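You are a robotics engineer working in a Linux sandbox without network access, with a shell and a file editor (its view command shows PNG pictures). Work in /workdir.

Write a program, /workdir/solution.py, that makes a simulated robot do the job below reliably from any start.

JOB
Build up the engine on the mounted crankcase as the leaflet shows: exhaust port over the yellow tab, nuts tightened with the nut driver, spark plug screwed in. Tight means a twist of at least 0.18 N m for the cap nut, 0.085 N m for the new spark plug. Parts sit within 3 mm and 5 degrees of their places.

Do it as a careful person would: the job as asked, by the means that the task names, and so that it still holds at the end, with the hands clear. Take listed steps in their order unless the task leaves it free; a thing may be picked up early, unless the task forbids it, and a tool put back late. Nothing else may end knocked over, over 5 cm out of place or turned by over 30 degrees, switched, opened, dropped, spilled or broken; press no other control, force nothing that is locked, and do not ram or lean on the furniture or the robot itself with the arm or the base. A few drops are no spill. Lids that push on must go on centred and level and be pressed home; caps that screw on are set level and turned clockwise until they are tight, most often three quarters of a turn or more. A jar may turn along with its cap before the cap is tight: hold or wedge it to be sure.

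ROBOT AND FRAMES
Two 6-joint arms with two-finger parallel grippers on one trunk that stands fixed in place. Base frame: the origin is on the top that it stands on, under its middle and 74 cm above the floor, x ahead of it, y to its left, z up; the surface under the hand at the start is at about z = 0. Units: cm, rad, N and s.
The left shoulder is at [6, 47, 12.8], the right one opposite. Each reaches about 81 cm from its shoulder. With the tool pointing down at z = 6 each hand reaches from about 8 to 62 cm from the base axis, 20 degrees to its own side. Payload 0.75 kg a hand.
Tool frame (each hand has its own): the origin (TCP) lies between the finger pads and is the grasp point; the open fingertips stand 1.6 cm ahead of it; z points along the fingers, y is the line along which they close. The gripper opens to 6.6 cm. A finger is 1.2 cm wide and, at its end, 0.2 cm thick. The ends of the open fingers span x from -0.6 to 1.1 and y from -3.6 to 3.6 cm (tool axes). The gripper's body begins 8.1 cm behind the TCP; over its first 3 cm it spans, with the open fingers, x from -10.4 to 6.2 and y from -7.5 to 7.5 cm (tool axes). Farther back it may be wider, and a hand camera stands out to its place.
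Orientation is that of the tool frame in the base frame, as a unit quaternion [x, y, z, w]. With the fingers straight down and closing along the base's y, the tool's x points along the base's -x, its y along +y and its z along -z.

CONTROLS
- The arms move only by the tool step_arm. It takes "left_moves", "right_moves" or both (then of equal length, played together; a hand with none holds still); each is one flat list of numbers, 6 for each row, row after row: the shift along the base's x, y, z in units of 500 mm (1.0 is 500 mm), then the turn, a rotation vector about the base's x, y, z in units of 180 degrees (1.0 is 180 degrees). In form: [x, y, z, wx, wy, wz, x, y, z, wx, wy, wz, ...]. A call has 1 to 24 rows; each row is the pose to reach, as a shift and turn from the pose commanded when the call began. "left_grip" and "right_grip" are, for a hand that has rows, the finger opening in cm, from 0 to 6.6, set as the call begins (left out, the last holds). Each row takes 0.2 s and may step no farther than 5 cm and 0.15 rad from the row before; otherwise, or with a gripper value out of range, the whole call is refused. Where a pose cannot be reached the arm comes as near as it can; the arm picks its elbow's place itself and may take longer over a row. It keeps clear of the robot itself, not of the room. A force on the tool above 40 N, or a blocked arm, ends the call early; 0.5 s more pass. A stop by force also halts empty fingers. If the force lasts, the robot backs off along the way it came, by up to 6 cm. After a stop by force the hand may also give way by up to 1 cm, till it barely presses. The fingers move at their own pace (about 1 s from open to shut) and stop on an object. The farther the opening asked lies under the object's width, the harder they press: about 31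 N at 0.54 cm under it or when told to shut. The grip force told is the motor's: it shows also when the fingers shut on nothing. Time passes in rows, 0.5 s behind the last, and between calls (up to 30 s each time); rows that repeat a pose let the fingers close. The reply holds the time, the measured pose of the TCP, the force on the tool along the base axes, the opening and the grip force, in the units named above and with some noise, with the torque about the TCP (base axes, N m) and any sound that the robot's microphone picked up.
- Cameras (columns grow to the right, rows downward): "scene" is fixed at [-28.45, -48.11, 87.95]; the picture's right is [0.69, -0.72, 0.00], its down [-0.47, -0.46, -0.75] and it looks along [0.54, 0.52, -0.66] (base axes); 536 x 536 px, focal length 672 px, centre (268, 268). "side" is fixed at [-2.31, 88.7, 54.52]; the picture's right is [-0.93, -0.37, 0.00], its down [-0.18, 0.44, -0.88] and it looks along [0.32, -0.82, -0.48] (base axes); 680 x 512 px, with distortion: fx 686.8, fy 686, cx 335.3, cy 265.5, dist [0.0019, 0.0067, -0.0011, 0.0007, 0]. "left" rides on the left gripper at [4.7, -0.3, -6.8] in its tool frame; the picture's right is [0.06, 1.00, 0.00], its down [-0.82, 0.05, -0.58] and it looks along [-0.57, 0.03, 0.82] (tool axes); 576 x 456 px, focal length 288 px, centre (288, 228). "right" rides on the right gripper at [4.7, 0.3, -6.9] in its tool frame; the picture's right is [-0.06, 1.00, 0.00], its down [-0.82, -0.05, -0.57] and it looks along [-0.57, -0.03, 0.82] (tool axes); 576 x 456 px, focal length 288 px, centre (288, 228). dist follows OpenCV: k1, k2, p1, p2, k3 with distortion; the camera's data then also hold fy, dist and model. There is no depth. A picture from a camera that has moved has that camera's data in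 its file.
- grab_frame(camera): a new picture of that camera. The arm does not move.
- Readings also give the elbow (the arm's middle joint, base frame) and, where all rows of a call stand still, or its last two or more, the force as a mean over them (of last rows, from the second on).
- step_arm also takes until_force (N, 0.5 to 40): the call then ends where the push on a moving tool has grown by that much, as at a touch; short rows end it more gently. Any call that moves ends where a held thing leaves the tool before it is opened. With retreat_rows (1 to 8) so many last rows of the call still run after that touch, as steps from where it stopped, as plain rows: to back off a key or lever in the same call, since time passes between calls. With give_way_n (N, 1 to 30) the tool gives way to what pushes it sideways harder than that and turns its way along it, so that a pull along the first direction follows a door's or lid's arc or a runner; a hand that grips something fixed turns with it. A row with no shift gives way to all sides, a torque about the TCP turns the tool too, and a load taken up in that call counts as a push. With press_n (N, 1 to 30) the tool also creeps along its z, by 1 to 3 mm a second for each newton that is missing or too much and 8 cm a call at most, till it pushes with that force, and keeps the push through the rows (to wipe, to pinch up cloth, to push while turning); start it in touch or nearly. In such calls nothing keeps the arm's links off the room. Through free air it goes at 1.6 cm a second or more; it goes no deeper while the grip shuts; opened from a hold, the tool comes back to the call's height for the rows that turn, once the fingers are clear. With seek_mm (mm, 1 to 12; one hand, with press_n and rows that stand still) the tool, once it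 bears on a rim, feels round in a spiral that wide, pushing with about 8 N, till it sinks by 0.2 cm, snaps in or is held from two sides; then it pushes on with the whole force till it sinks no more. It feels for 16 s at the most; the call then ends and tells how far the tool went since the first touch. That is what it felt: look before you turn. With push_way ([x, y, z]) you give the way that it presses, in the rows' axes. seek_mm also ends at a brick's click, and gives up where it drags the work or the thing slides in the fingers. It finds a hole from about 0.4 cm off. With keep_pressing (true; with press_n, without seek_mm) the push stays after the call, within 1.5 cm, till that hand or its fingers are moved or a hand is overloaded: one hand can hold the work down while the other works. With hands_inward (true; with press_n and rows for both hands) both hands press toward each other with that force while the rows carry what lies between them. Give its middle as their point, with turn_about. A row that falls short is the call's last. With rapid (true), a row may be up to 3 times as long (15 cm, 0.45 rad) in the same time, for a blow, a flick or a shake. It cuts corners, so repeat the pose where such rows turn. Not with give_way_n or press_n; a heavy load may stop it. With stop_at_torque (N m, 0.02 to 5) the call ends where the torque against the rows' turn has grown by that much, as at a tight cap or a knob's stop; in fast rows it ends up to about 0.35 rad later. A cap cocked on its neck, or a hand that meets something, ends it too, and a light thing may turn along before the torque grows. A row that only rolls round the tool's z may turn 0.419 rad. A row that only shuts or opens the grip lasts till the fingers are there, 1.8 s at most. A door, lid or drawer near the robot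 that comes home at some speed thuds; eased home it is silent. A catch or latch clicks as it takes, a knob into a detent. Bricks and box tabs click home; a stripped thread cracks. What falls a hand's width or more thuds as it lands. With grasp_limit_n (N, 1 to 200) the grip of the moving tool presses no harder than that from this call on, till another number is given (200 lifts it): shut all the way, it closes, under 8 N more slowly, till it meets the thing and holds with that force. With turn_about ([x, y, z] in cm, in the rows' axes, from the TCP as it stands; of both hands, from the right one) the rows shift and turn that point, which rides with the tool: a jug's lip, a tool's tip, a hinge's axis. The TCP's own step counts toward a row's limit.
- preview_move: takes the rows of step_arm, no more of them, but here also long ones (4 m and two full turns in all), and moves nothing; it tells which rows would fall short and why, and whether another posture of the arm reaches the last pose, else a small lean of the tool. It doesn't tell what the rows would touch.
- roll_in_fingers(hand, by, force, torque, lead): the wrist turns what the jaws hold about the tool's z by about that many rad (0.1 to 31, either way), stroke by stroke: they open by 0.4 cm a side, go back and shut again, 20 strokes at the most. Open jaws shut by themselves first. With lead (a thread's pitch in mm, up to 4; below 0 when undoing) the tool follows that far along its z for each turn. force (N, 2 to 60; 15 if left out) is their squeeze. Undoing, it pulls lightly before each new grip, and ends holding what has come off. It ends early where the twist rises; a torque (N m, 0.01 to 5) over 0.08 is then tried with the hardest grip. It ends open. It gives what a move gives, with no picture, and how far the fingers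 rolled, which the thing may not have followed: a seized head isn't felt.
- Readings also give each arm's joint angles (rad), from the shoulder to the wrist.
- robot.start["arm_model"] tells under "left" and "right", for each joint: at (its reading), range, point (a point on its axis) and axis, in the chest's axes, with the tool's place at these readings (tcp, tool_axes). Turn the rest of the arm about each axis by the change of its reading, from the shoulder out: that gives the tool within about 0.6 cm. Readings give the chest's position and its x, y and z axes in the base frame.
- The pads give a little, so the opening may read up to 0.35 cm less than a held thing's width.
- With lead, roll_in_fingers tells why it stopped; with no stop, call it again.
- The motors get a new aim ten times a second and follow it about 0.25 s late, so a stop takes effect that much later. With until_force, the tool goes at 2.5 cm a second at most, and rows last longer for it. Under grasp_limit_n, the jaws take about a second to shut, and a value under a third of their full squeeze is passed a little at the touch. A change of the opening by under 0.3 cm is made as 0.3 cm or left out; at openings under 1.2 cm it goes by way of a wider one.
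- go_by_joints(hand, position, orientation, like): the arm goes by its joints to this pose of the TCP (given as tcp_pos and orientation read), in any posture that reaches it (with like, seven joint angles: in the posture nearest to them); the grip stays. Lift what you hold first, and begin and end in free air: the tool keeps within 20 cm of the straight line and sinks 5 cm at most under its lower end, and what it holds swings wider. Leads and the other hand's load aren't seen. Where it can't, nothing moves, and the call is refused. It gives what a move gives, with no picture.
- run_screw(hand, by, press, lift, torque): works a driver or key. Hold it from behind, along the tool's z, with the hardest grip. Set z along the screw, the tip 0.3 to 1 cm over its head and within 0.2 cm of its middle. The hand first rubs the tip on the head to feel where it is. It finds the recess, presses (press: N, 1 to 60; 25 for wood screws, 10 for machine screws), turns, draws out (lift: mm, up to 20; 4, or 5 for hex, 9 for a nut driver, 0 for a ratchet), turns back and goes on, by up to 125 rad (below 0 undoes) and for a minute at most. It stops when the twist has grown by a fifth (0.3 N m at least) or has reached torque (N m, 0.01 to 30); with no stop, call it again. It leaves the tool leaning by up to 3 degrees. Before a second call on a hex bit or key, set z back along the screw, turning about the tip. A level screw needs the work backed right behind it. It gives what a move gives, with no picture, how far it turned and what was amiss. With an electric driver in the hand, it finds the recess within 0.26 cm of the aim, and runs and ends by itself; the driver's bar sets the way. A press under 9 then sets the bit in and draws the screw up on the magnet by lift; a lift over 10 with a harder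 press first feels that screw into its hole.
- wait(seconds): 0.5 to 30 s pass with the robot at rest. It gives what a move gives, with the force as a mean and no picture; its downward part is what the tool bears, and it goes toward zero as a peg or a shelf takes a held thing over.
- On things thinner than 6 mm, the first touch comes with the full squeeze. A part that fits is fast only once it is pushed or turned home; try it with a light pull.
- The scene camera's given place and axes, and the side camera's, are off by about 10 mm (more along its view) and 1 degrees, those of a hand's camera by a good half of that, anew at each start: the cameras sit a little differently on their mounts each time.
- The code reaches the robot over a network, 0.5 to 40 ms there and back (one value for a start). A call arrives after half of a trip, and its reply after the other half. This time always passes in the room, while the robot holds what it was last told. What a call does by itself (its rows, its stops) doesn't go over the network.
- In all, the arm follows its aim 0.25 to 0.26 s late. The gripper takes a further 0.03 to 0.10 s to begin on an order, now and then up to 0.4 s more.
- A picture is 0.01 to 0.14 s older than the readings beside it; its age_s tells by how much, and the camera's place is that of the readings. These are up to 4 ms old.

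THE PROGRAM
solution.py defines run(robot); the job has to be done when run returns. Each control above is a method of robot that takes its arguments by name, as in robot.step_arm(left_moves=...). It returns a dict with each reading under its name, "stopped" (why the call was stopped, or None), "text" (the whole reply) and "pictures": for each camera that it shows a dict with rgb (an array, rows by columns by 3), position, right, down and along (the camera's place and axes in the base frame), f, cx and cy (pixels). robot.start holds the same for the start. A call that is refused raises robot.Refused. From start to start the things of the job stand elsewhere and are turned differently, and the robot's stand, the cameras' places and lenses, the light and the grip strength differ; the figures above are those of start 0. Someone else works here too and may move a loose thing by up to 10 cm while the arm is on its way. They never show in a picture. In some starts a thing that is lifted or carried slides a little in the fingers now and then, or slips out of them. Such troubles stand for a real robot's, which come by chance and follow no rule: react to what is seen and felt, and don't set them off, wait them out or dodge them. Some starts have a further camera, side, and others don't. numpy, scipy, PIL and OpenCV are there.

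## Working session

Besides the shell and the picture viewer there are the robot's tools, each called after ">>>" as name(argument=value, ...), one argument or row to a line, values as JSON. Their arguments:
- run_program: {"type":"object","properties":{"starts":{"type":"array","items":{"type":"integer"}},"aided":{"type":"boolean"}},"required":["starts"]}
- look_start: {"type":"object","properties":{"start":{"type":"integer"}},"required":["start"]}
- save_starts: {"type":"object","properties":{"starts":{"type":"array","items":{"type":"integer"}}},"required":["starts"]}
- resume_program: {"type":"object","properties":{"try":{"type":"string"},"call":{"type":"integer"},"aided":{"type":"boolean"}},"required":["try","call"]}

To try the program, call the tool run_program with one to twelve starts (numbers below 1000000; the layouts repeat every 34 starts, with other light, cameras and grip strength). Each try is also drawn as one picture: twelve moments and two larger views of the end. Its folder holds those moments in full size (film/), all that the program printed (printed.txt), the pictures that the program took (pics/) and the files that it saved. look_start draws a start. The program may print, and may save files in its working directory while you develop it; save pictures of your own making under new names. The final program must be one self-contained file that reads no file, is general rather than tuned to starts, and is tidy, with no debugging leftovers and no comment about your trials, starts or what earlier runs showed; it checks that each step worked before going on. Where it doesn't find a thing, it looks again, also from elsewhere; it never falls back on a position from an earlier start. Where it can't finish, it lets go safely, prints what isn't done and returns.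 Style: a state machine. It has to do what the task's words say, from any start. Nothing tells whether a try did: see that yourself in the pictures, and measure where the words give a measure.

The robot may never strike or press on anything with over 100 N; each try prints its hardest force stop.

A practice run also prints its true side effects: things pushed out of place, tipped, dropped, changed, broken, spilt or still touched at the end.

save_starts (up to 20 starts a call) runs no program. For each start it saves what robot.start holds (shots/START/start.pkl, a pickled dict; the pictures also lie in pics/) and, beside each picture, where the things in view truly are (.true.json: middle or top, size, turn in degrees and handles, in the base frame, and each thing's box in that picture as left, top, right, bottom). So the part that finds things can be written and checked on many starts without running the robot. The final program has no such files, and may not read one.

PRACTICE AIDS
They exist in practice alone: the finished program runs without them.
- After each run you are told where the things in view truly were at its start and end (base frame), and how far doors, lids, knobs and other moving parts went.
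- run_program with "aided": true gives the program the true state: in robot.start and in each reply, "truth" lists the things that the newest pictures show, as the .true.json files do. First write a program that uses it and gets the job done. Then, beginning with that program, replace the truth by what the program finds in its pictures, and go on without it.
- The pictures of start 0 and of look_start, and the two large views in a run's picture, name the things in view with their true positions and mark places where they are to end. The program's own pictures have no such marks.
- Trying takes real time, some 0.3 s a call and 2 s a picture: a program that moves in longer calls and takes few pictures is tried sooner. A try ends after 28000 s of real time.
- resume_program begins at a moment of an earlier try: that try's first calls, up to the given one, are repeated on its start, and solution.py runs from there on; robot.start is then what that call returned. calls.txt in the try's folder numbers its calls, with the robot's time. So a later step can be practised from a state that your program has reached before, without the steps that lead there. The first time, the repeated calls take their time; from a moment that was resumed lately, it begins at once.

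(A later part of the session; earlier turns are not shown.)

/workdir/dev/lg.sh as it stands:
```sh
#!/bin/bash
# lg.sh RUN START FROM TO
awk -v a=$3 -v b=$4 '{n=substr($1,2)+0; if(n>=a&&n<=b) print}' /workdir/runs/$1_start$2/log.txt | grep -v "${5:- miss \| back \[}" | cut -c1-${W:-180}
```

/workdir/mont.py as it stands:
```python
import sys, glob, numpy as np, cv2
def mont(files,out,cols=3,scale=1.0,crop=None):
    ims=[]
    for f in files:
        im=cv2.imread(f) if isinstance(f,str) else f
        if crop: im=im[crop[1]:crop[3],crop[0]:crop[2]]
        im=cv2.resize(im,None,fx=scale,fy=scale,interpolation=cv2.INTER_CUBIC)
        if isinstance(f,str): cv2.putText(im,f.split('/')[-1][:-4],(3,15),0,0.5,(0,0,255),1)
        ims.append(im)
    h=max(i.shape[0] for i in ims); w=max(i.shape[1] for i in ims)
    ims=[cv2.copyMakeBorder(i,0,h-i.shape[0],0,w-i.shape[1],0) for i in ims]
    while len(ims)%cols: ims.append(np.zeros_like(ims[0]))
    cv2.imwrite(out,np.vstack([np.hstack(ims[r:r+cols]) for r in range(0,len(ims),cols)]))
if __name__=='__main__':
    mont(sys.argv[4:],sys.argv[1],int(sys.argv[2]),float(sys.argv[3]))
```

>>> run_program(
  starts=[136,137,138,139,141,144,148,150,154,159,165,167],
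)

```text
start 136: the program ran to its end; ended at 1568 s after 772 calls; force stops 0; side effects: none; picture: runs/024_start136/film.png
truly, at the start (base frame, cm): green base gasket middle [41.8, 45.0, 1.6], turned -106.0 degrees; finned cylinder barrel middle [21.7, 29.5, 2.7], turned -172.0 degrees; copper head gasket middle [39.2, 35.7, 1.6], turned -106.0 degrees; cylinder head middle [37.0, 19.9, 1.3], turned -3.0 degrees; cap nut middle [19.9, 15.5, 0.7], turned -175.0 degrees; cap nut middle [43.9, 2.9, 0.7], turned 83.0 degrees; cap nut middle [46.0, -18.4, 0.7], turned -121.0 degrees; cap nut middle [35.0, -23.4, 2.3], turned 154.0 degrees; new spark plug middle [19.3, 3.8, 1.0], turned -14.0 degrees; gasket rest middle [40.5, 40.3, 0.8], turned -106.0 degrees; teal nut driver middle [48.4, -32.5, 8.5], turned -63.0 degrees; nut driver stand middle [48.4, -32.5, 2.0], turned -63.0 degrees; peg board middle [33.9, -19.7, 1.0], turned -86.0 degrees
truly, at the end (base frame, cm): green base gasket middle [32.0, 6.9, 9.9], turned -90.0 degrees; finned cylinder barrel middle [31.4, 7.0, 12.6], turned -90.0 degrees; copper head gasket middle [32.0, 7.0, 15.4], turned -90.0 degrees; cylinder head middle [32.1, 7.0, 16.8], turned 0.0 degrees; cap nut middle [34.2, 4.8, 17.4], turned 33.0 degrees; cap nut middle [29.8, 4.8, 17.4], turned -34.0 degrees; cap nut middle [34.2, 9.2, 17.4], turned 21.0 degrees; cap nut middle [29.8, 9.2, 17.4], turned 138.0 degrees; new spark plug middle [32.1, 7.0, 19.8], turned -14.0 degrees; teal nut driver middle [48.3, -32.5, 8.5], turned -63.0 degrees; gasket rest middle [40.5, 40.3, 0.8], turned -106.0 degrees; nut driver stand middle [48.3, -32.5, 2.0], turned -63.0 degrees; peg board middle [33.9, -19.7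, 1.0], turned -86.0 degrees
Done: fit the base gasket.
Done: fit the barrel.
Done: fit the head gasket.
Done: fit the head.
Done: start cap nut 1.
Done: start cap nut 2.
Done: start cap nut 3.
Done: start cap nut 4.
Done: tighten cap nut 1.
Done: tighten cap nut 2.
Done: tighten cap nut 3.
Done: tighten cap nut 4.
Trouble: the driver's stand is not where it was.
Trouble: the driver's stand is not where it was.
Trouble: the driver's stand is not where it was.
Done: put the driver back.
Done: screw in the spark plug.
The engine is built.

start 137: the program ran to its end; ended at 1760 s after 829 calls; force stops 0; side effects: none; picture: runs/024_start137/film.png
truly, at the start (base frame, cm): green base gasket middle [49.6, 36.3, 1.6], turned -76.0 degrees; finned cylinder barrel middle [18.2, 3.0, 2.7], turned 144.0 degrees; copper head gasket middle [52.0, 27.0, 1.6], turned -76.0 degrees; cylinder head middle [35.0, 47.0, 1.3], turned 32.0 degrees; cap nut middle [35.8, -25.4, 0.7], turned -119.0 degrees; cap nut middle [30.7, -38.2, 0.7], turned 52.0 degrees; cap nut middle [27.1, 9.8, 0.7], turned -55.0 degrees; cap nut middle [45.9, -12.8, 0.7], turned -136.0 degrees; new spark plug middle [36.9, -9.6, 1.0], turned 118.0 degrees; peg board middle [28.5, -28.5, 1.0], turned -64.0 degrees; engine leaflet middle [61.4, -2.1, 13.3], turned -98.0 degrees; gasket rest middle [50.8, 31.6, 0.8], turned -76.0 degrees; teal nut driver middle [27.0, -45.5, 8.5], turned -107.0 degrees
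truly, at the end (base frame, cm): green base gasket middle [32.0, 2.0, 9.9], turned 90.0 degrees; finned cylinder barrel middle [31.5, 2.0, 12.6], turned -91.0 degrees; copper head gasket middle [32.0, 2.0, 15.4], turned -1.0 degrees; cylinder head middle [32.0, 2.0, 16.8], turned 1.0 degrees; cap nut middle [29.8, 4.2, 17.4], turned 2.0 degrees; cap nut middle [34.1, 4.2, 17.4], turned -172.0 degrees; cap nut middle [34.2, -0.1, 17.4], turned 62.0 degrees; cap nut middle [29.8, -0.1, 17.4], turned -24.0 degrees; new spark plug middle [32.0, 2.0, 19.8], turned -62.0 degrees; teal nut driver middle [26.9, -45.5, 8.5], turned 12.0 degrees; nut driver stand middle [27.0, -45.6, 2.0], turned -107.0 degrees; peg board middle [28.6, -28.3, 1.0], turned -64.0 degrees; gasket rest middle [50.8, 31.6, 0.8], turned -76.0 degrees
Done: fit the base gasket.
Done: fit the barrel.
Done: fit the head gasket.
Done: fit the head.
Done: start cap nut 1.
Done: start cap nut 2.
Done: start cap nut 3.
Done: start cap nut 4.
Done: tighten cap nut 1.
Done: tighten cap nut 2.
Done: tighten cap nut 3.
Done: tighten cap nut 4.
Done: put the driver back.
Done: screw in the spark plug.
The engine is built.

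start 138: the program ran to its end; ended at 1513 s after 718 calls; force stops 0; side effects: none; picture: runs/024_start138/film.png
truly, at the start (base frame, cm): green base gasket middle [31.3, 33.4, 1.6], turned -93.0 degrees; finned cylinder barrel middle [40.8, -2.0, 2.7], turned -91.0 degrees; copper head gasket middle [30.8, 23.8, 1.6], turned -93.0 degrees; cylinder head middle [37.0, 9.1, 1.3], turned -16.0 degrees; cap nut middle [18.5, -12.2, 0.7], turned -160.0 degrees; cap nut middle [22.2, -5.9, 1.5], turned 116.0 degrees; cap nut middle [36.4, -35.1, 0.7], turned -17.0 degrees; cap nut middle [39.8, -31.6, 0.7], turned -21.0 degrees; new spark plug middle [8.9, -17.5, 1.0], turned 151.0 degrees; peg board middle [30.5, -29.9, 1.0], turned -92.0 degrees; gasket rest middle [31.1, 28.6, 0.8], turned -93.0 degrees; teal nut driver middle [38.6, -46.5, 8.5], turned -67.0 degrees; engine leaflet middle [60.0, -3.4, 13.3], turned -91.0 degrees; nut driver stand middle [38.6, -46.5, 2.0], turned -67.0 degrees
truly, at the end (base frame, cm): green base gasket middle [26.9, -3.0, 9.9], turned -90.0 degrees; finned cylinder barrel middle [26.5, -3.0, 12.6], turned -90.0 degrees; copper head gasket middle [27.0, -3.1, 15.4], turned -1.0 degrees; cylinder head middle [27.0, -3.0, 16.8], turned 0.0 degrees; cap nut middle [24.8, -0.8, 17.4], turned -42.0 degrees; cap nut middle [29.2, -5.2, 17.4], turned -99.0 degrees; cap nut middle [24.8, -5.2, 17.4], turned -78.0 degrees; cap nut middle [29.2, -0.8, 17.4], turned 110.0 degrees; new spark plug middle [27.0, -3.0, 19.8], turned 44.0 degrees; teal nut driver middle [38.5, -46.5, 8.5], turned -7.0 degrees; nut driver stand middle [38.4, -46.6, 2.0], turned -67.0 degrees; peg board middle [30.5, -29.9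, 1.0], turned -92.0 degrees; gasket rest middle [31.1, 28.6, 0.8], turned -93.0 degrees
Trouble: the left arm was stopped on its way.
Done: fit the base gasket.
Done: fit the barrel.
Done: fit the head gasket.
Done: fit the head.
Done: start cap nut 1.
Done: start cap nut 2.
Done: start cap nut 3.
Done: start cap nut 4.
Done: tighten cap nut 1.
Done: tighten cap nut 2.
Done: tighten cap nut 3.
Done: tighten cap nut 4.
Done: put the driver back.
Done: screw in the spark plug.
The engine is built.

start 139: the program ran to its end; ended at 1764 s after 848 calls; force stops 0; side effects: none; picture: runs/024_start139/film.png
truly, at the start (base frame, cm): green base gasket middle [39.1, 33.4, 1.6], turned -121.0 degrees; finned cylinder barrel middle [35.7, 8.4, 2.7], turned 10.0 degrees; copper head gasket middle [34.1, 25.2, 1.6], turned -121.0 degrees; cylinder head middle [15.6, 16.4, 1.3], turned 13.0 degrees; cap nut middle [32.1, -27.3, 2.3], turned -102.0 degrees; cap nut middle [26.8, -26.4, 0.7], turned 136.0 degrees; cap nut middle [40.8, -8.9, 0.7], turned 7.0 degrees; cap nut middle [23.7, -5.8, 0.7], turned 46.0 degrees; new spark plug middle [15.8, -5.5, 1.0], turned -148.0 degrees; peg board middle [36.3, -22.5, 1.0], turned -102.0 degrees; gasket rest middle [36.6, 29.3, 0.8], turned -121.0 degrees; teal nut driver middle [28.8, -46.3, 8.5], turned -91.0 degrees; engine leaflet middle [62.0, -8.0, 13.3], turned -93.0 degrees
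truly, at the end (base frame, cm): green base gasket middle [32.1, -3.1, 9.9], turned 0.0 degrees; finned cylinder barrel middle [31.5, -3.0, 12.6], turned -91.0 degrees; copper head gasket middle [32.0, -3.0, 15.4], turned -91.0 degrees; cylinder head middle [32.0, -3.1, 16.8], turned -180.0 degrees; cap nut middle [29.8, -0.8, 17.4], turned 121.0 degrees; cap nut middle [34.2, -0.8, 17.4], turned -99.0 degrees; cap nut middle [29.8, -5.2, 17.4], turned -82.0 degrees; cap nut middle [34.2, -5.2, 17.4], turned -157.0 degrees; new spark plug middle [32.0, -3.1, 19.8], turned -40.0 degrees; teal nut driver middle [28.7, -46.2, 8.5], turned 88.0 degrees; nut driver stand middle [28.7, -46.3, 2.0], turned -91.0 degrees; gasket rest middle [36.6, 29.6, 0.8], turned -124.0 degrees; peg board middle [36.3, -22.5, 1.0], turned -102.0 degrees
Done: fit the base gasket.
Done: fit the barrel.
Trouble: the left arm was stopped on its way.
Done: fit the head gasket.
Done: fit the head.
Done: start cap nut 1.
Done: start cap nut 2.
Done: start cap nut 3.
Done: start cap nut 4.
Done: tighten cap nut 1.
Done: tighten cap nut 2.
Done: tighten cap nut 3.
Done: tighten cap nut 4.
Done: put the driver back.
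Done: screw in the spark plug.
The engine is built.

start 141: the program ran to its end; ended at 1669 s after 816 calls; force stops 0; side effects: none; picture: runs/024_start141/film.png
truly, at the start (base frame, cm): green base gasket middle [21.0, 25.1, 1.6], turned -57.0 degrees; finned cylinder barrel middle [-0.3, 10.6, 2.7], turned -76.0 degrees; copper head gasket middle [26.3, 17.1, 1.6], turned -57.0 degrees; cylinder head middle [12.1, 4.1, 1.3], turned -61.0 degrees; cap nut middle [33.0, 2.2, 0.7], turned 130.0 degrees; cap nut middle [29.0, -4.6, 0.7], turned -19.0 degrees; cap nut middle [12.8, -20.4, 0.7], turned -69.0 degrees; cap nut middle [33.5, 8.0, 0.7], turned 50.0 degrees; new spark plug middle [40.0, -20.5, 1.0], turned -154.0 degrees; engine leaflet middle [49.7, 11.7, 13.3], turned -98.0 degrees; peg board middle [21.7, -18.1, 1.0], turned -123.0 degrees; gasket rest middle [23.6, 21.1, 0.8], turned -57.0 degrees; teal nut driver middle [34.9, -41.8, 8.5], turned -116.0 degrees; nut driver stand middle [34.9, -41.8, 2.0], turned -116.0 degrees
truly, at the end (base frame, cm): green base gasket middle [22.0, 1.9, 9.9], turned 0.0 degrees; finned cylinder barrel middle [21.5, 2.0, 12.6], turned -90.0 degrees; copper head gasket middle [22.0, 2.0, 15.4], turned 180.0 degrees; cylinder head middle [22.0, 1.9, 16.8], turned 180.0 degrees; cap nut middle [19.8, -0.1, 17.4], turned 125.0 degrees; cap nut middle [19.8, 4.2, 17.4], turned -91.0 degrees; cap nut middle [24.2, -0.1, 17.4], turned -11.0 degrees; cap nut middle [24.1, 4.2, 17.4], turned -113.0 degrees; new spark plug middle [22.0, 1.9, 19.8], turned 19.0 degrees; teal nut driver middle [34.9, -41.9, 8.5], turned 34.0 degrees; nut driver stand middle [35.0, -41.9, 2.0], turned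 -115.0 degrees; gasket rest middle [23.6, 21.1, 0.8], turned -57.0 degrees
Trouble: the left arm was stopped on its way.
Done: fit the base gasket.
Done: fit the barrel.
Done: fit the head gasket.
Trouble: the head is not where it was.
Done: fit the head.
Done: start cap nut 1.
Done: start cap nut 2.
Done: start cap nut 3.
Done: start cap nut 4.
Done: tighten cap nut 1.
Done: tighten cap nut 2.
Done: tighten cap nut 3.
Done: tighten cap nut 4.
Done: put the driver back.
Done: screw in the spark plug.
The engine is built.

start 144: the program ran to its end; ended at 1449 s after 728 calls; force stops 1, the hardest at 46 N; side effects: none; picture: runs/024_start144/film.png
truly, at the start (base frame, cm): green base gasket middle [23.3, 29.8, 1.6], turned -75.0 degrees; finned cylinder barrel middle [0.6, 15.2, 2.7], turned -65.0 degrees; copper head gasket middle [25.8, 20.6, 1.6], turned -75.0 degrees; cylinder head middle [13.9, 28.0, 1.3], turned -91.0 degrees; cap nut middle [34.2, -4.9, 0.7], turned 64.0 degrees; cap nut middle [25.8, 1.6, 0.7], turned 72.0 degrees; cap nut middle [26.8, -23.3, 0.7], turned -80.0 degrees; cap nut middle [15.8, -28.4, 0.7], turned 93.0 degrees; new spark plug middle [30.8, 8.7, 1.0], turned -33.0 degrees; engine leaflet middle [49.6, 5.8, 13.3], turned -83.0 degrees; gasket rest middle [24.6, 25.2, 0.8], turned -75.0 degrees; peg board middle [20.7, -21.9, 1.0], turned -81.0 degrees; teal nut driver middle [28.1, -37.9, 8.5], turned -99.0 degrees; nut driver stand middle [28.1, -37.9, 2.0], turned -99.0 degrees
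truly, at the end (base frame, cm): green base gasket middle [17.0, 7.0, 9.9], turned 180.0 degrees; finned cylinder barrel middle [16.4, 7.0, 12.6], turned -90.0 degrees; copper head gasket middle [17.0, 7.0, 15.4], turned 90.0 degrees; cylinder head middle [17.1, 7.0, 16.8], turned 180.0 degrees; cap nut middle [19.2, 9.2, 17.4], turned 54.0 degrees; cap nut middle [19.2, 4.8, 17.4], turned -116.0 degrees; cap nut middle [14.8, 4.8, 17.4], turned 62.0 degrees; cap nut middle [14.8, 9.2, 17.4], turned 149.0 degrees; new spark plug middle [17.1, 7.0, 19.8], turned 131.0 degrees; teal nut driver middle [28.0, -37.8, 8.5], turned -40.0 degrees; nut driver stand middle [28.0, -37.9, 2.0], turned -99.0 degrees; gasket rest middle [24.6, 25.2, 0.8], turned -75.0 degrees; peg board middle [20.7, -21.8, 1.0], turned -81.0 degrees
Done: fit the base gasket.
Done: fit the barrel.
Done: fit the head gasket.
Done: fit the head.
Done: start cap nut 1.
Done: start cap nut 2.
Trouble: the right hand met something on its way down.
Done: start cap nut 3.
Done: start cap nut 4.
Done: tighten cap nut 1.
Done: tighten cap nut 2.
Done: tighten cap nut 3.
Done: tighten cap nut 4.
Done: put the driver back.
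Done: screw in the spark plug.
The engine is built.

start 148: the program ran to its end; ended at 1764 s after 873 calls; force stops 0; side effects: none; picture: runs/024_start148/film.png
truly, at the start (base frame, cm): green base gasket middle [34.7, 29.3, 1.6], turned -90.0 degrees; finned cylinder barrel middle [37.7, -15.2, 2.7], turned 165.0 degrees; copper head gasket middle [34.7, 19.7, 1.6], turned -90.0 degrees; cylinder head middle [37.0, 6.3, 1.3], turned -96.0 degrees; cap nut middle [23.4, -29.4, 0.7], turned 18.0 degrees; cap nut middle [28.1, -32.9, 2.3], turned -130.0 degrees; cap nut middle [19.0, -24.3, 0.7], turned -74.0 degrees; cap nut middle [27.4, -20.6, 0.7], turned 18.0 degrees; new spark plug middle [16.6, -4.0, 1.0], turned 161.0 degrees; gasket rest middle [34.7, 24.5, 0.8], turned -90.0 degrees; peg board middle [31.0, -30.0, 1.0], turned -90.0 degrees; engine leaflet middle [56.9, 2.2, 13.3], turned -93.0 degrees; teal nut driver middle [32.4, -44.5, 8.5], turned -100.0 degrees; nut driver stand middle [32.4, -44.5, 2.0], turned -100.0 degrees
truly, at the end (base frame, cm): green base gasket middle [27.0, -3.0, 9.9], turned 90.0 degrees; finned cylinder barrel middle [26.5, -3.0, 12.6], turned -91.0 degrees; copper head gasket middle [27.1, -3.0, 15.4], turned 90.0 degrees; cylinder head middle [27.0, -3.0, 16.8], turned 1.0 degrees; cap nut middle [24.8, -0.8, 17.4], turned 138.0 degrees; cap nut middle [29.2, -5.2, 17.4], turned -10.0 degrees; cap nut middle [29.2, -0.8, 17.4], turned -160.0 degrees; cap nut middle [24.8, -5.2, 17.4], turned 26.0 degrees; new spark plug middle [27.0, -3.0, 19.8], turned 170.0 degrees; teal nut driver middle [32.4, -44.6, 8.5], turned -70.0 degrees; nut driver stand middle [32.5, -44.6, 2.0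], turned -100.0 degrees; peg board middle [30.8, -30.2, 1.0], turned -89.0 degrees; gasket rest middle [34.7, 24.6, 0.8], turned -90.0 degrees
Done: fit the base gasket.
Trouble: the right arm was stopped on its way.
Trouble: the right arm was stopped on its way.
Done: fit the barrel.
Done: fit the head gasket.
Done: fit the head.
Done: start cap nut 1.
Done: start cap nut 2.
Done: start cap nut 3.
Done: start cap nut 4.
Done: tighten cap nut 1.
Done: tighten cap nut 2.
Done: tighten cap nut 3.
Done: tighten cap nut 4.
Done: put the driver back.
Done: screw in the spark plug.
The engine is built.

start 150: the program ran to its end; ended at 2294 s after 1132 calls; force stops 1, the hardest at 47 N; side effects: none; picture: runs/024_start150/film.png
truly, at the start (base frame, cm): green base gasket middle [44.3, 40.1, 1.6], turned -108.0 degrees; finned cylinder barrel middle [46.4, 5.7, 2.7], turned -9.0 degrees; copper head gasket middle [41.3, 30.9, 1.6], turned -108.0 degrees; cylinder head middle [20.4, 20.3, 1.3], turned 67.0 degrees; cap nut middle [44.3, -31.4, 0.7], turned -108.0 degrees; cap nut middle [24.1, -23.4, 0.7], turned -179.0 degrees; cap nut middle [24.7, -8.2, 0.7], turned -146.0 degrees; cap nut middle [27.1, -7.8, 0.7], turned -89.0 degrees; new spark plug middle [23.1, -12.3, 1.0], turned -7.0 degrees; peg board middle [36.0, -25.0, 1.0], turned -90.0 degrees; gasket rest middle [42.8, 35.5, 0.8], turned -108.0 degrees; teal nut driver middle [47.3, -39.4, 8.5], turned -82.0 degrees; engine leaflet middle [66.2, 5.2, 13.3], turned -92.0 degrees
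truly, at the end (base frame, cm): green base gasket middle [32.0, 2.0, 9.9], turned -91.0 degrees; finned cylinder barrel middle [31.4, 2.0, 12.6], turned -91.0 degrees; copper head gasket middle [32.0, 2.0, 15.4], turned -1.0 degrees; cylinder head middle [32.0, 2.0, 16.8], turned -91.0 degrees; cap nut middle [29.8, -0.1, 17.4], turned 114.0 degrees; cap nut middle [34.1, 4.2, 17.4], turned 109.0 degrees; cap nut middle [29.8, 4.2, 17.8], turned 86.0 degrees; cap nut middle [34.2, -0.1, 18.1], turned 10.0 degrees; new spark plug middle [23.1, -12.3, 1.0], turned -7.0 degrees; nut driver stand middle [47.3, -39.5, 2.0], turned -82.0 degrees; gasket rest middle [42.8, 35.5, 0.8], turned -108.0 degrees; peg board middle [36.0, -25.0, 1.0], turned -90.0 degrees
Done: fit the base gasket.
Done: fit the barrel.
Done: fit the head gasket.
Done: fit the head.
Done: start cap nut 1.
Done: start cap nut 2.
Trouble: the cap nut 3 slipped out of the fingers.
Done: start cap nut 3.
Done: start cap nut 4.
Done: tighten cap nut 1.
Done: tighten cap nut 2.
Trouble: the fingers lost what they were turning.
Trouble: the nut driver is nowhere to be seen.
Trouble: the nut driver is nowhere to be seen.
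Trouble: the nut driver is nowhere to be seen.
Trouble: the nut driver is nowhere to be seen.
Trouble: the nut driver is nowhere to be seen.
Trouble: no hand can take the nut driver as it lies.
Not done: tighten cap nut 3; tighten cap nut 4; put the driver back; screw in the spark plug.

start 154: the program ran to its end; ended at 1590 s after 739 calls; force stops 0; side effects: none; picture: runs/024_start154/film.png
truly, at the start (base frame, cm): green base gasket middle [49.2, 24.2, 1.6], turned -124.0 degrees; finned cylinder barrel middle [10.7, -1.1, 2.7], turned 0.0 degrees; copper head gasket middle [43.8, 16.2, 1.6], turned -124.0 degrees; cylinder head middle [31.9, 28.3, 1.3], turned 6.0 degrees; cap nut middle [43.4, -39.1, 0.7], turned 125.0 degrees; cap nut middle [48.7, 5.5, 0.7], turned 0.0 degrees; cap nut middle [30.5, -26.2, 0.7], turned -65.0 degrees; cap nut middle [46.8, -18.6, 0.7], turned -98.0 degrees; new spark plug middle [19.8, -11.5, 1.0], turned 87.0 degrees; peg board middle [36.5, -27.3, 1.0], turned -91.0 degrees; teal nut driver middle [40.1, -46.0, 8.5], turned -91.0 degrees; nut driver stand middle [40.1, -46.0, 2.0], turned -91.0 degrees; gasket rest middle [46.5, 20.2, 0.8], turned -124.0 degrees
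truly, at the end (base frame, cm): green base gasket middle [32.1, -2.9, 9.9], turned -90.0 degrees; finned cylinder barrel middle [31.4, -3.0, 12.6], turned -90.0 degrees; copper head gasket middle [32.1, -2.9, 15.4], turned 0.0 degrees; cylinder head middle [32.1, -3.0, 16.8], turned -90.0 degrees; cap nut middle [34.2, -5.1, 17.4], turned -172.0 degrees; cap nut middle [29.9, -5.1, 17.4], turned -7.0 degrees; cap nut middle [34.2, -0.8, 17.4], turned -5.0 degrees; cap nut middle [29.9, -0.8, 17.4], turned 1.0 degrees; new spark plug middle [32.1, -3.0, 19.8], turned 121.0 degrees; teal nut driver middle [39.9, -46.2, 8.5], turned 29.0 degrees; nut driver stand middle [39.9, -46.2, 2.0], turned -91.0 degrees; peg board middle [36.5, -27.3, 1.0], turned -91.0 degrees
Done: fit the base gasket.
Done: fit the barrel.
Done: fit the head gasket.
Done: fit the head.
Done: start cap nut 1.
Done: start cap nut 2.
Done: start cap nut 3.
Done: start cap nut 4.
Done: tighten cap nut 1.
Done: tighten cap nut 2.
Done: tighten cap nut 3.
Done: tighten cap nut 4.
Done: put the driver back.
Done: screw in the spark plug.
The engine is built.

start 159: the program ran to its end; ended at 1954 s after 946 calls; force stops 0; side effects: none; picture: runs/024_start159/film.png
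truly, at the start (base frame, cm): green base gasket middle [40.8, 23.0, 1.6], turned -107.0 degrees; finned cylinder barrel middle [24.3, 20.3, 2.7], turned 92.0 degrees; copper head gasket middle [38.0, 13.8, 1.6], turned -107.0 degrees; cylinder head middle [16.0, 33.3, 1.3], turned 33.0 degrees; cap nut middle [24.1, -4.0, 0.7], turned -92.0 degrees; cap nut middle [25.8, -24.9, 2.3], turned 18.0 degrees; cap nut middle [30.7, -9.1, 0.7], turned 68.0 degrees; cap nut middle [37.6, -6.0, 0.7], turned 66.0 degrees; new spark plug middle [44.3, -34.4, 1.0], turned 23.0 degrees; peg board middle [25.6, -23.3, 1.0], turned -126.0 degrees; gasket rest middle [39.4, 18.4, 0.8], turned -107.0 degrees; teal nut driver middle [29.7, -40.7, 8.5], turned -112.0 degrees; engine leaflet middle [61.5, -9.9, 13.3], turned -96.0 degrees; nut driver stand middle [29.7, -40.7, 2.0], turned -112.0 degrees
truly, at the end (base frame, cm): green base gasket middle [32.0, 2.0, 9.9], turned -90.0 degrees; finned cylinder barrel middle [31.5, 2.0, 12.6], turned -91.0 degrees; copper head gasket middle [31.9, 2.0, 15.4], turned -90.0 degrees; cylinder head middle [32.0, 2.1, 16.8], turned 179.0 degrees; cap nut middle [29.8, -0.1, 17.4], turned 118.0 degrees; cap nut middle [29.8, 4.2, 17.4], turned 78.0 degrees; cap nut middle [34.2, -0.1, 17.4], turned -41.0 degrees; cap nut middle [34.1, 4.2, 17.4], turned -21.0 degrees; new spark plug middle [32.0, 2.1, 19.8], turned 40.0 degrees; teal nut driver middle [30.0, -40.6, 8.5], turned 159.0 degrees; nut driver stand middle [29.9, -40.7, 2.0], turned -112.0 degrees; peg board middle [25.6, -23.3, 1.0], turned -126.0 degrees
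Done: fit the base gasket.
Done: fit the barrel.
Done: fit the head gasket.
Done: fit the head.
Done: start cap nut 1.
Done: start cap nut 2.
Done: start cap nut 3.
Done: start cap nut 4.
Done: tighten cap nut 1.
Done: tighten cap nut 2.
Done: tighten cap nut 3.
Done: tighten cap nut 4.
Trouble: the nut driver does not go into its place.
Trouble: the nut driver does not go into its place.
Done: put the driver back.
Done: screw in the spark plug.
The engine is built.

start 165: the program ran to its end; ended at 1519 s after 694 calls; force stops 0; side effects: none; picture: runs/024_start165/film.png
truly, at the start (base frame, cm): green base gasket middle [30.6, 36.2, 1.6], turned -59.0 degrees; finned cylinder barrel middle [41.7, 16.6, 2.7], turned -77.0 degrees; copper head gasket middle [35.7, 28.0, 1.6], turned -59.0 degrees; cylinder head middle [16.4, 27.4, 1.3], turned -72.0 degrees; cap nut middle [34.7, -9.1, 0.7], turned 12.0 degrees; cap nut middle [40.7, -11.2, 0.7], turned 158.0 degrees; cap nut middle [44.3, -7.3, 0.7], turned -79.0 degrees; cap nut middle [45.0, 7.1, 0.7], turned -20.0 degrees; new spark plug middle [17.3, -13.5, 1.0], turned -69.0 degrees; teal nut driver middle [23.7, -45.4, 8.6], turned -48.0 degrees; gasket rest middle [33.1, 32.1, 0.8], turned -59.0 degrees; nut driver stand middle [23.0, -44.9, 2.0], turned -71.0 degrees; peg board middle [31.0, -25.0, 1.0], turned -90.0 degrees; engine leaflet middle [61.6, 6.4, 13.3], turned -92.0 degrees
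truly, at the end (base frame, cm): green base gasket middle [27.0, 2.0, 9.9], turned 180.0 degrees; finned cylinder barrel middle [26.5, 2.0, 12.6], turned -90.0 degrees; copper head gasket middle [27.0, 2.0, 15.4], turned 180.0 degrees; cylinder head middle [27.0, 2.0, 16.8], turned 89.0 degrees; cap nut middle [29.2, -0.2, 17.4], turned -132.0 degrees; cap nut middle [24.8, 4.1, 17.4], turned 123.0 degrees; cap nut middle [24.9, -0.2, 17.4], turned -64.0 degrees; cap nut middle [29.2, 4.1, 17.4], turned -87.0 degrees; new spark plug middle [27.0, 2.0, 19.8], turned 156.0 degrees; teal nut driver middle [22.9, -44.9, 8.5], turned -71.0 degrees; nut driver stand middle [22.9, -45.0, 2.0], turned -71.0 degrees; gasket rest middle [33.1, 32.1, 0.8], turned -59.0 degrees; peg board middle [31.0, -25.0, 1.0], turned -90.0 degrees
Done: fit the base gasket.
Done: fit the barrel.
Done: fit the head gasket.
Done: fit the head.
Done: start cap nut 1.
Done: start cap nut 2.
Done: start cap nut 3.
Done: start cap nut 4.
Done: tighten cap nut 1.
Done: tighten cap nut 2.
Done: tighten cap nut 3.
Done: tighten cap nut 4.
Done: put the driver back.
Done: screw in the spark plug.
The engine is built.

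start 167: the program ran to its end; ended at 1485 s after 796 calls; force stops 0; side effects: none; picture: runs/024_start167/film.png
truly, at the start (base frame, cm): green base gasket middle [32.4, 40.5, 1.6], turned -86.0 degrees; finned cylinder barrel middle [-0.5, 18.4, 2.7], turned -140.0 degrees; copper head gasket middle [33.2, 30.9, 1.6], turned -86.0 degrees; cylinder head middle [24.0, 19.2, 1.3], turned 161.0 degrees; cap nut middle [13.2, -18.2, 0.7], turned -158.0 degrees; cap nut middle [29.1, -28.3, 2.3], turned 174.0 degrees; cap nut middle [9.7, 9.7, 0.7], turned 10.0 degrees; cap nut middle [26.7, -3.4, 0.7], turned 113.0 degrees; new spark plug middle [19.0, -7.2, 1.0], turned -82.0 degrees; teal nut driver middle [25.1, -40.1, 8.5], turned -125.0 degrees; gasket rest middle [32.8, 35.7, 0.8], turned -86.0 degrees; nut driver stand middle [25.1, -40.1, 2.0], turned -125.0 degrees; peg board middle [26.1, -20.7, 1.0], turned -97.0 degrees
truly, at the end (base frame, cm): green base gasket middle [17.1, 7.0, 9.9], turned 180.0 degrees; finned cylinder barrel middle [16.4, 7.0, 12.6], turned -90.0 degrees; copper head gasket middle [17.0, 6.9, 15.4], turned 90.0 degrees; cylinder head middle [17.0, 7.0, 16.8], turned 89.0 degrees; cap nut middle [14.8, 9.2, 17.4], turned 94.0 degrees; cap nut middle [14.8, 4.8, 17.4], turned -115.0 degrees; cap nut middle [19.2, 4.8, 17.4], turned -74.0 degrees; cap nut middle [19.2, 9.2, 17.4], turned -8.0 degrees; new spark plug middle [17.0, 7.0, 19.8], turned 145.0 degrees; teal nut driver middle [25.1, -40.2, 8.5], turned 85.0 degrees; nut driver stand middle [25.1, -40.1, 2.0], turned -125.0 degrees; gasket rest middle [32.8, 35.7, 0.8], turned -86.0 degrees; peg board middle [26.1, -20.7, 1.0], turned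 -97.0 degrees
Done: fit the base gasket.
Done: fit the barrel.
Done: fit the head gasket.
Done: fit the head.
Done: start cap nut 1.
Done: start cap nut 2.
Done: start cap nut 3.
Done: start cap nut 4.
Done: tighten cap nut 1.
Done: tighten cap nut 2.
Done: tighten cap nut 3.
Done: tighten cap nut 4.
Trouble: the nut driver does not go into its place.
Trouble: the nut driver does not go into its place.
Done: put the driver back.
Done: screw in the spark plug.
The engine is built.
```

```bash
cd /workdir; for s in 136 137 138 139 141 144 148 150 154 159 165 167; do echo "== $s"; grep -n "TROUBLE\|  > " runs/024_start$s/log.txt | grep -v "stop_at_torque" | cut -c1-260; done
```

```text
== 136
741:[652 1362s] TROUBLE the driver's stand is not where it was
756:[659 1369s] TROUBLE the driver's stand is not where it was
771:[666 1375s] TROUBLE the driver's stand is not where it was
== 137
348:[294 500s]   > step_arm {} | stopped in row 3 (right hand): the held thing left the tool; the commanded pose is now the measured one | stopped in row 3 (right hand): the held thing left the tool; the commanded pose is now the measured one
== 138
66:[90 201s]   > step_arm {} | stopped in row 4 (left hand): the held thing left the tool; the commanded pose is now the measured one | stopped in row 4 (left hand): the held thing left the tool; the commanded pose is now the measured one
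67:[90 201s] TROUBLE the left arm was stopped on its way
== 139
241:[226 395s]   > step_arm {} | stopped in row 5 (left hand): the held thing left the tool; the commanded pose is now the measured one | stopped in row 5 (left hand): the held thing left the tool; the commanded pose is now the measured one
242:[226 395s] TROUBLE the left arm was stopped on its way
== 141
87:[88 205s]   > step_arm {} | stopped in row 14 (left hand): the held thing left the tool; the commanded pose is now the measured one | heard: thud stopped in row 14 (left hand): the held thing left the tool; the commanded pose is now the measured one
88:[88 205s] TROUBLE the left arm was stopped on its way
277:[269 514s] TROUBLE the head is not where it was
== 144
347:[287 521s]   > step_arm {} | stopped in row 1 (right hand): the force on the tool passed its limit at 46 N (the readings are from after the stop); the commanded pose is now the measured one | stops so far: 1, the hardest at 46 N stopped in row 1 (right han
348:[287 521s] TROUBLE the right hand met something on its way down
== 148
130:[143 291s]   > step_arm {} | stopped in row 5 (right hand): the held thing left the tool; the commanded pose is now the measured one | stopped in row 5 (right hand): the held thing left the tool; the commanded pose is now the measured one
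131:[143 291s] TROUBLE the right arm was stopped on its way
166:[179 361s]   > step_arm {} | stopped in row 6 (right hand): the held thing left the tool; the commanded pose is now the measured one | stopped in row 6 (right hand): the held thing left the tool; the commanded pose is now the measured one
167:[179 361s] TROUBLE the right arm was stopped on its way
== 150
409:[337 611s]   > step_arm {} | stopped in row 9 (left hand): the force on the tool passed its limit at 47 N (the readings are from after the stop); the commanded pose is now the measured one | stops so far: 1, the hardest at 47 N stopped in row 9 (left hand)
433:[362 644s]   > step_arm {} | stopped in row 9 (left hand): the held thing left the tool; the commanded pose is now the measured one | stops so far: 1, the hardest at 47 N stopped in row 9 (left hand): the held thing left the tool; the commanded pose is now
438:[366 649s] TROUBLE the cap nut 3 slipped out of the fingers
789:[749 1587s] TROUBLE the fingers lost what they were turning
905:[907 1874s] TROUBLE the nut driver is nowhere to be seen
935:[952 1957s] TROUBLE the nut driver is nowhere to be seen
965:[995 2036s] TROUBLE the nut driver is nowhere to be seen
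995:[1038 2116s] TROUBLE the nut driver is nowhere to be seen
1025:[1084 2202s] TROUBLE the nut driver is nowhere to be seen
1058:[1128 2286s] TROUBLE no hand can take the nut driver as it lies
== 154
== 159
843:[796 1723s] TROUBLE the nut driver does not go into its place
901:[854 1795s] TROUBLE the nut driver does not go into its place
== 165
== 167
741:[654 1242s] TROUBLE the nut driver does not go into its place
798:[713 1320s] TROUBLE the nut driver does not go into its place
```

View /workdir/runs/024_start150/film.png

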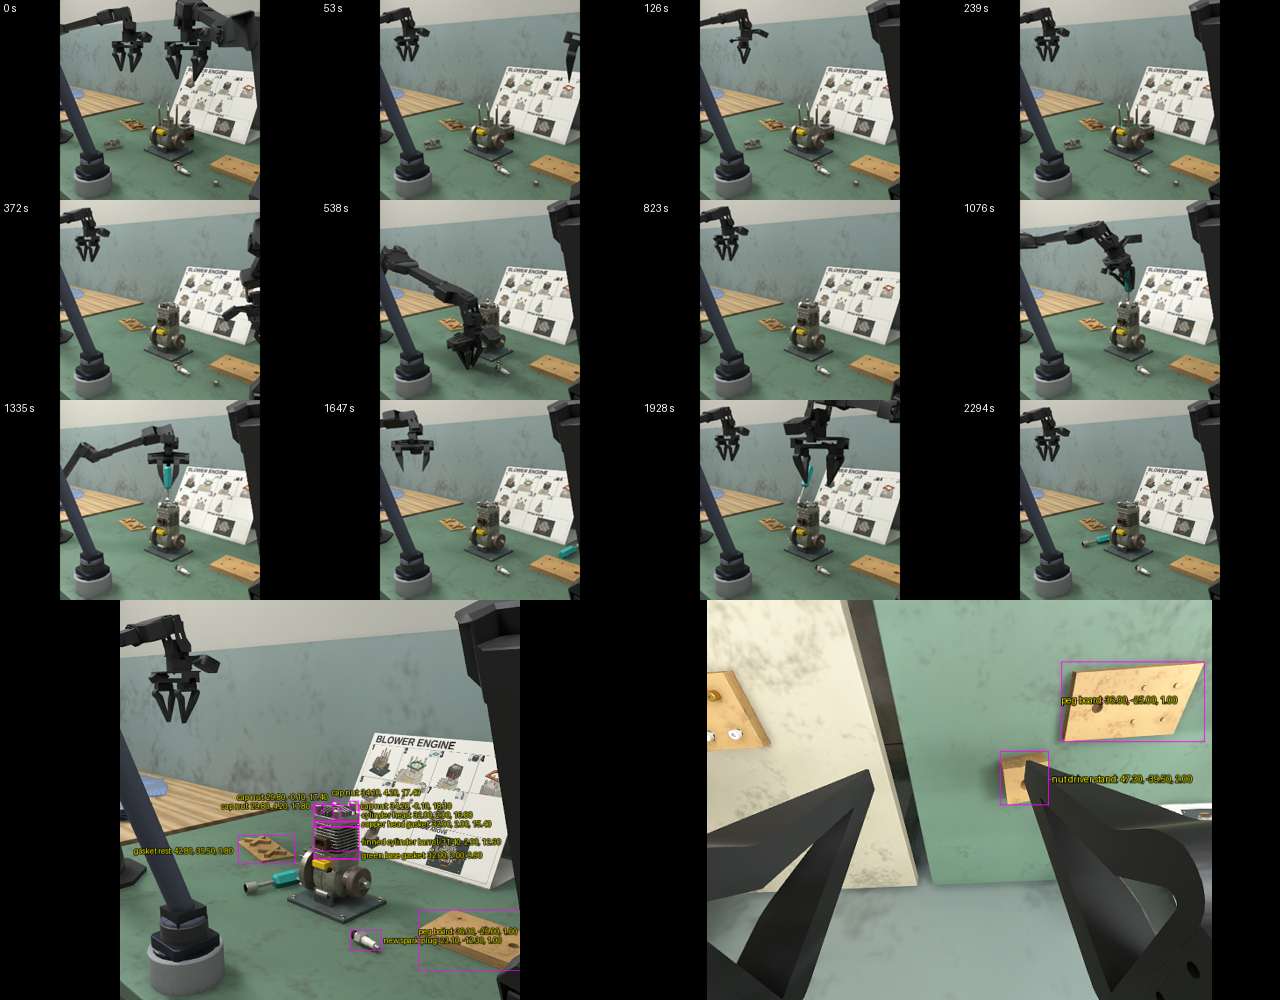

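```bash
cd /workdir; W=220 dev/lg.sh 024 150 640 960 " miss \| back \[\| lead \|anchor\|   look"
```

```text
[641 1389s] probe [ 0.23 -0.1   0.59] asked 0.3 [  8.2 -14.6  10. ]
[642 1390s] probe [ 0.26 -0.17  0.47] asked 0.0 [  6.8 -13.2  15.7]
[643 1390s] in hand [-0.14  0.03  0.03] [-0.1  -1.31  0.4 ] 0.666 149.199 2.53
[643 1390s] stands in [ 0.38 -0.24  0.48] [-1.57 -1.85 -0.27]
[643 1390s] released [ 0.38 -0.24  0.48]
[646 1396s] confirm nut driver 0.273 76.991 tint 0.126 [ 0.05 -0.06  0.1 ] [ 0.35  0.18 -0.49]
[646 1396s] == find tighten cap nut 3
[649 1399s] confirm nut driver 0.301 119.473 tint 0.316 [-0.27  0.18 -0.  ] [ 0.34  0.13 -0.63]
[649 1399s] == search tighten cap nut 3
[659 1415s] located nut driver 0.288 0.196
[663 1422s] leaning 0.172 [25.    8.34  0.13] 89.67
[663 1422s] confirm nut driver 0.154 130.617 tint 0.272 [-0.23 -0.1  -0.19] [1.17 0.63 0.73]
[701 1485s] located peg board 1.078 0.862
[701 1485s] located gasket rest 1.069 0.847
[701 1485s] located driver stand 1.163 0.964
[701 1485s] located nut driver 1.16 0.772
[705 1502s] leaning 0.692 [35.43 26.02  1.35] 90.02
[705 1502s] confirm nut driver 0.688 547.324 tint 1.0 [ 0.  0. -0.] [-0.03  0.01  0.01]
[705 1502s] == decide tighten cap nut 3
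[705 1502s] off seat [ 12.04  19.52 -15.98] [-24.77 -86.59  -5.43]
[705 1502s] == take tighten cap nut 3
[705 1502s] plan left 5.107 2.98 1.6 tilts 15.018 75.0 True
[709 1514s] confirm nut driver 0.669 264.258 tint 1.0 [0.   0.01 0.03] [-0.02  0.03  0.02]
[713 1520s] gripped 2.88 2.98 [ 0.01 -0.06  0.05] [-2.1  3.5  7.7]
[715 1521s] in hand [-0.03 -0.06 -0.16] [ 0.15  1.12 -0.41] 0.631 171.757 2.88
[715 1521s] == put tighten cap nut 3
[715 1521s] carry 3.064
[719 1529s] in hand [0.07 0.01 0.15] [ 0.38 -0.89  0.2 ] 0.673 184.306 2.88
[719 1529s] head [0. 0. 0.] 0.0 0.0 0.0
[719 1529s] nut [0. 0. 0.] 0.0 0.0 0.0
[727 1537s] probe [ 0.07 -0.04  0.96] asked 0.77 [ 2.9 -1.6  6.2]
[730 1544s] probe [-0.08 -0.1   0.65] asked 0.3 [-5.2  4.   5.2]
[731 1545s] probe [-0.08 -0.09  0.65] asked 0.0 [ 3.2 -1.8 11.3]
[732 1545s] in hand [-0.05 -0.03 -0.29] [ 0.1  1.9 -0.2] 0.661 178.492 2.88
[732 1545s] stands in [0.07 0.13 0.76] [ 1.17 -0.79  0.29]
[732 1545s] released [0.07 0.13 0.76]
[735 1550s] confirm nut driver 0.22 25.575 tint 0.0 [-0.01  0.06  0.05] [ 1.05 -1.03  0.32]
[735 1550s] == find tighten cap nut 3
[739 1557s] confirm nut driver 0.561 221.971 tint 1.0 [ 0.13 -0.2   0.17] [ 0.22 -1.59  1.3 ]
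[739 1557s] == decide tighten cap nut 3
[739 1557s] off seat [ 0.13 -0.2   0.17] [ 0.21 -1.59  1.49]
[739 1557s] == screw tighten cap nut 3
[742 1563s] confirm nut driver 0.654 145.738 tint 1.0 [0.05 0.05 0.  ] [-0.13 -0.34 -1.34]
[742 1563s] standing [ 0.18 -0.16  0.85] 1.928 left 320.0 0.0
[743 1564s]    regain [ 0.   -0.64  1.12  0.   -0.66 -0.26]
[747 1576s] stroke 319.841 [ 0.07 -0.04 -0.08] 2.33 -0.01 [  9.1 -18.9   7.7]
[749 1587s] stroke 319.897 [ 0.15  0.04 -0.14] 0.0 0.03 [ 3.5 -6.9  0.2]
[749 1587s] TROUBLE the fingers lost what they were turning
[749 1587s] == recover tighten cap nut 3
[753 1594s] == find tighten cap nut 3
[759 1605s] leaning 0.345 [29.8   4.06 24.54] 12.888
[759 1605s] confirm nut driver 0.326 256.831 tint -0.115 [-0.41 -0.09 -0.25] [-0.5   0.04 -4.68]
[759 1605s] == search tighten cap nut 3
[769 1623s] located nut driver 0.292 0.204
[773 1630s] leaning 0.209 [24.59  1.8   1.34] 90.003
[773 1630s] confirm nut driver 0.22 181.401 tint 0.28 [0.06 0.53 0.05] [0.73 1.54 0.2 ]
[811 1694s] located peg board 1.07 0.855
[811 1694s] located gasket rest 1.091 0.868
[811 1694s] located driver stand 1.15 0.952
[811 1694s] located nut driver 1.171 0.783
[815 1712s] leaning 0.778 [ 51.62 -20.37   1.33] 89.875
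[815 1712s] confirm nut driver 0.779 607.285 tint 1.0 [-0.  0. -0.] [-0.09  0.02  0.01]
[815 1712s] == decide tighten cap nut 3
[815 1712s] off seat [ 28.61 -24.96 -16.01] [-11.84 -89.15   6.86]
[815 1712s] == take tighten cap nut 3
[815 1712s] plan right 4.784 2.98 1.6 tilts 29.866 60.0 True
[818 1718s] confirm nut driver 0.728 300.581 tint 1.0 [0.03 0.   0.03] [-0.07 -0.04  0.  ]
[822 1724s] gripped 2.88 2.98 [0.05 0.09 0.08] [2.5 3.1 6.3]
[824 1725s] in hand [ 0.04  0.1  -0.07] [-0.51  0.52  0.56] 0.654 231.004 2.88
[824 1725s] == put tighten cap nut 3
[824 1725s] carry 2.356
[827 1732s] in hand [ 0.01 -0.   -0.02] [-0.08  0.15 -0.04] 0.771 264.327 2.88
[827 1732s] head [0. 0. 0.] 0.0 0.0 0.0
[827 1732s] nut [0. 0. 0.] 0.0 0.0 0.0
[837 1742s] probe [ 0.08 -0.07  0.77] asked 0.77 [4.  1.  6.6]
[840 1749s] probe [-0.02  0.22  0.75] asked 0.3 [ 5.3  3.7 11. ]
[841 1750s] probe [-0.02  0.27  0.74] asked 0.0 [ 6.9  4.4 14.8]
[842 1750s] in hand [ 0.17  0.   -0.33] [0.05 2.95 0.03] 0.732 250.429 2.88
[842 1750s] stands in [ 0.09 -0.09  0.75] [-1.73 -0.63 -0.46]
[842 1750s] released [ 0.09 -0.09  0.75]
[845 1756s] confirm nut driver 0.362 53.592 tint 0.0 [ 0.08 -0.15  0.13] [ 1.72 -0.4  -6.  ]
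[845 1756s] == find tighten cap nut 3
[851 1768s] leaning 0.322 [29.83  4.3  23.86] 0.917
[851 1768s] confirm nut driver 0.32 251.443 tint 1.0 [-0.15  0.42  0.01] [ 0.11 -0.72 -0.86]
[851 1768s] == search tighten cap nut 3
[861 1786s] located nut driver 0.27 0.185
[865 1793s] leaning 0.184 [24.6   2.5   2.46] 78.122
[865 1793s] confirm nut driver 0.211 179.571 tint 0.292 [0.05 0.42 0.07] [-1.06  1.11 -0.5 ]
[903 1857s] located peg board 1.104 0.887
[903 1857s] located gasket rest 1.057 0.839
[903 1857s] located driver stand 1.155 0.956
[903 1857s] located nut driver 0.255 0.237
[907 1874s] leaning 0.307 [15.43 49.69  3.45] 108.46
[907 1874s] confirm nut driver 0.198 175.594 tint 0.098 [-0.11  0.53 -0.02] [ 0.21 -0.03  0.54]
[907 1874s] TROUBLE the nut driver is nowhere to be seen
[907 1874s] == recover tighten cap nut 3
[909 1877s] == find tighten cap nut 3
[909 1877s] == search tighten cap nut 3
[946 1937s] located peg board 1.098 0.882
[946 1937s] located gasket rest 1.055 0.837
[946 1937s] located driver stand 1.158 0.958
[946 1937s] located nut driver 0.397 0.444
[952 1957s] leaning 0.379 [31.01 -0.85  7.59] 17.694
[952 1957s] confirm nut driver 0.33 277.707 tint -0.159 [-0.04  0.06  0.07] [0.69 0.16 1.32]
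[952 1957s] TROUBLE the nut driver is nowhere to be seen
[952 1957s] == recover tighten cap nut 3
[954 1960s] == find tighten cap nut 3
[954 1960s] == search tighten cap nut 3
```

```bash
cd /workdir; cat dev/rv.py; ls runs/024_start150/film; ls runs/024_start150/pics | grep png | tr '\n' ' ' | tail -c 2200
```

```text
"""views and jobs of finished runs, under the current code"""
import sys,pickle,types,time,json,glob,re,os
sys.path[:0]=['/workdir','/workdir/dev']
import numpy as np, cv2, build
from mont import mont
np.set_printoptions(suppress=True,linewidth=220,precision=2)
E=types.ModuleType('eng'); sys.modules['eng']=E; open('/workdir/dev/eng.py','w').write(build.source()); exec(compile(build.source(),'/workdir/dev/eng.py','exec'),E.__dict__); E.trace=lambda *a:None
globals().update({k:v for k,v in E.__dict__.items() if not k.startswith('__')})
class U(pickle.Unpickler):
    def find_class(s,m,n):
        if m=='eng' and n in('Grip','Step','Grasp','Plan'): return type('G',(tuple,),{'__new__':lambda c,*a:tuple.__new__(c,a)})
        if m=='eng' and not hasattr(E,n): return type('B',(),{})
        return super().find_class(m,n)
def snap(run,k):
    job,n,state=U(open(f'/workdir/runs/{run}/snap_{k}.pkl','rb')).load()
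    old=job.scene; fresh=E.Scene()
    for a,b in zip(old.things,fresh.things): b.pose=a.pose
    job.scene=job.hands.scene=fresh; job.n=n
    return job
def grabs(run): return [int(l.split()[0]) for l in open(f'/workdir/runs/{run}/calls.txt') if 'grab_frame' in l]
def pic(run,n):
    f=sorted((f for f in glob.glob(f'/workdir/runs/{run}/pics/*.png') if '/000_' not in f),key=lambda f:int(f.split('/')[-1].split('_')[0]))[grabs(run).index(n)]; side=f.split('_')[-1][:-4]
    p=json.load(open(f[:-4]+'.json')); p['rgb']=cv2.imread(f)[...,::-1]; return side,p
def view(job,run,n,width=6.6):
    side,p=pic(run,n); arm=job.hands.arms[side=='right']; arm.width=width
    return E.View(arm,p)
def log(run):
    for l in open(f'/workdir/runs/{run}/log.txt'):
        m=re.match(r'\[(\d+) (\d+)s\] (.*)',l)
        if m: yield int(m[1]),m[3]
def nums(s): return [float(x) for x in re.findall(r'-?\d+\.?\d*(?:e-?\d+)?',s)]
def draw(view,shape,pose,size=300,half=None,reach=2,dots=True):
    pts,n,off,con=match_outline(view,shape,pose,reach)
    uv=view.project(pts); c=(uv.min(0)+uv.max(0))/2 if len(uv) else view.project(pose.p)
    half=half or ((uv.max(0)-uv.min(0)).max()*.6 if len(uv) else 50); scale=size/2/half
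    M=np.array([[scale,0,scale*(half-c[0])],[0,scale,scale*(half-c[1])]])
    im=cv2.warpAffine(view.rgb[...,::-1],M,(size,size),flags=cv2.INTER_CUBIC)
    for p,o,k in zip(uv@M[:,:2].T+M[:,2],off,con):
        if dots: cv2.circle(im,tuple(int(x) for x in np.round(p*8)),8,(0,255,0) if abs(o)<1.2 and k>10 else (0,0,255),-1,cv2.LINE_AA,3)
    return im
def moves(run):
    f=open(f'/workdir/runs/{run}/moves.pkl','rb'); out=[]
    while True:
        try: out.append(pickle.load(f))
        except EOFError: return out
00_0s.png
01_53s.png
02_126s.png
03_239s.png
04_372s.png
05_538s.png
06_823s.png
07_1076s.png
08_1335s.png
09_1647s.png
10_1928s.png
11_2294s.png
t.png 245_right.png 250_right.png 262_right.png 267_right.png 270_right.png 274_right.png 280_right.png 283_right.png 300_right.png 305_right.png 307_right.png 310_right.png 314_right.png 320_left.png 328_left.png 331_left.png 342_right.png 345_right.png 347_right.png 352_right.png 357_left.png 362_left.png 367_left.png 380_left.png 385_left.png 387_left.png 412_left.png 414_left.png 419_right.png 425_right.png 430_right.png 436_right.png 440_right.png 446_right.png 452_right.png 461_right.png 464_right.png 466_right.png 470_right.png 472_right.png 479_right.png 483_right.png 498_right.png 501_right.png 504_right.png 510_right.png 512_right.png 515_right.png 527_right.png 530_right.png 537_left.png 592_left.png 594_left.png 600_left.png 603_left.png 615_left.png 618_left.png 621_left.png 672_left.png 675_left.png 680_left.png 683_left.png 696_left.png 699_left.png 702_left.png 705_left.png 710_left.png 713_left.png 715_left.png 717_left.png 721_left.png 723_left.png 725_left.png 727_left.png 729_left.png 731_left.png 733_left.png 735_left.png 739_right.png 741_right.png 743_right.png 745_right.png 747_right.png 749_right.png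 751_right.png 753_right.png 758_left.png 760_left.png 764_left.png 770_left.png 774_left.png 787_left.png 790_left.png 794_left.png 798_left.png 812_left.png 815_left.png 818_left.png 822_left.png 825_left.png 827_left.png 829_left.png 833_left.png 835_left.png 838_left.png 840_left.png 842_left.png 844_left.png 846_left.png 848_left.png 852_right.png 854_right.png 856_right.png 858_right.png 860_right.png 862_right.png 864_right.png 866_right.png 870_right.png 872_right.png 875_right.png 881_right.png 884_right.png 900_right.png 903_right.png 907_left.png 909_left.png 912_left.png 916_left.png 919_left.png 921_left.png 923_left.png 927_left.png 929_left.png 931_left.png 933_left.png 935_left.png 937_left.png 939_left.png 941_left.png 946_right.png 948_right.png 950_right.png 952_right.png 954_right.png 956_right.png 958_right.png 960_right.png 964_left.png 966_left.png 971_left.png 973_left.png 975_left.png 977_left.png 979_left.png 981_left.png 983_left.png 985_left.png 989_right.png 991_right.png 993_right.png 995_right.png 997_right.png 
```

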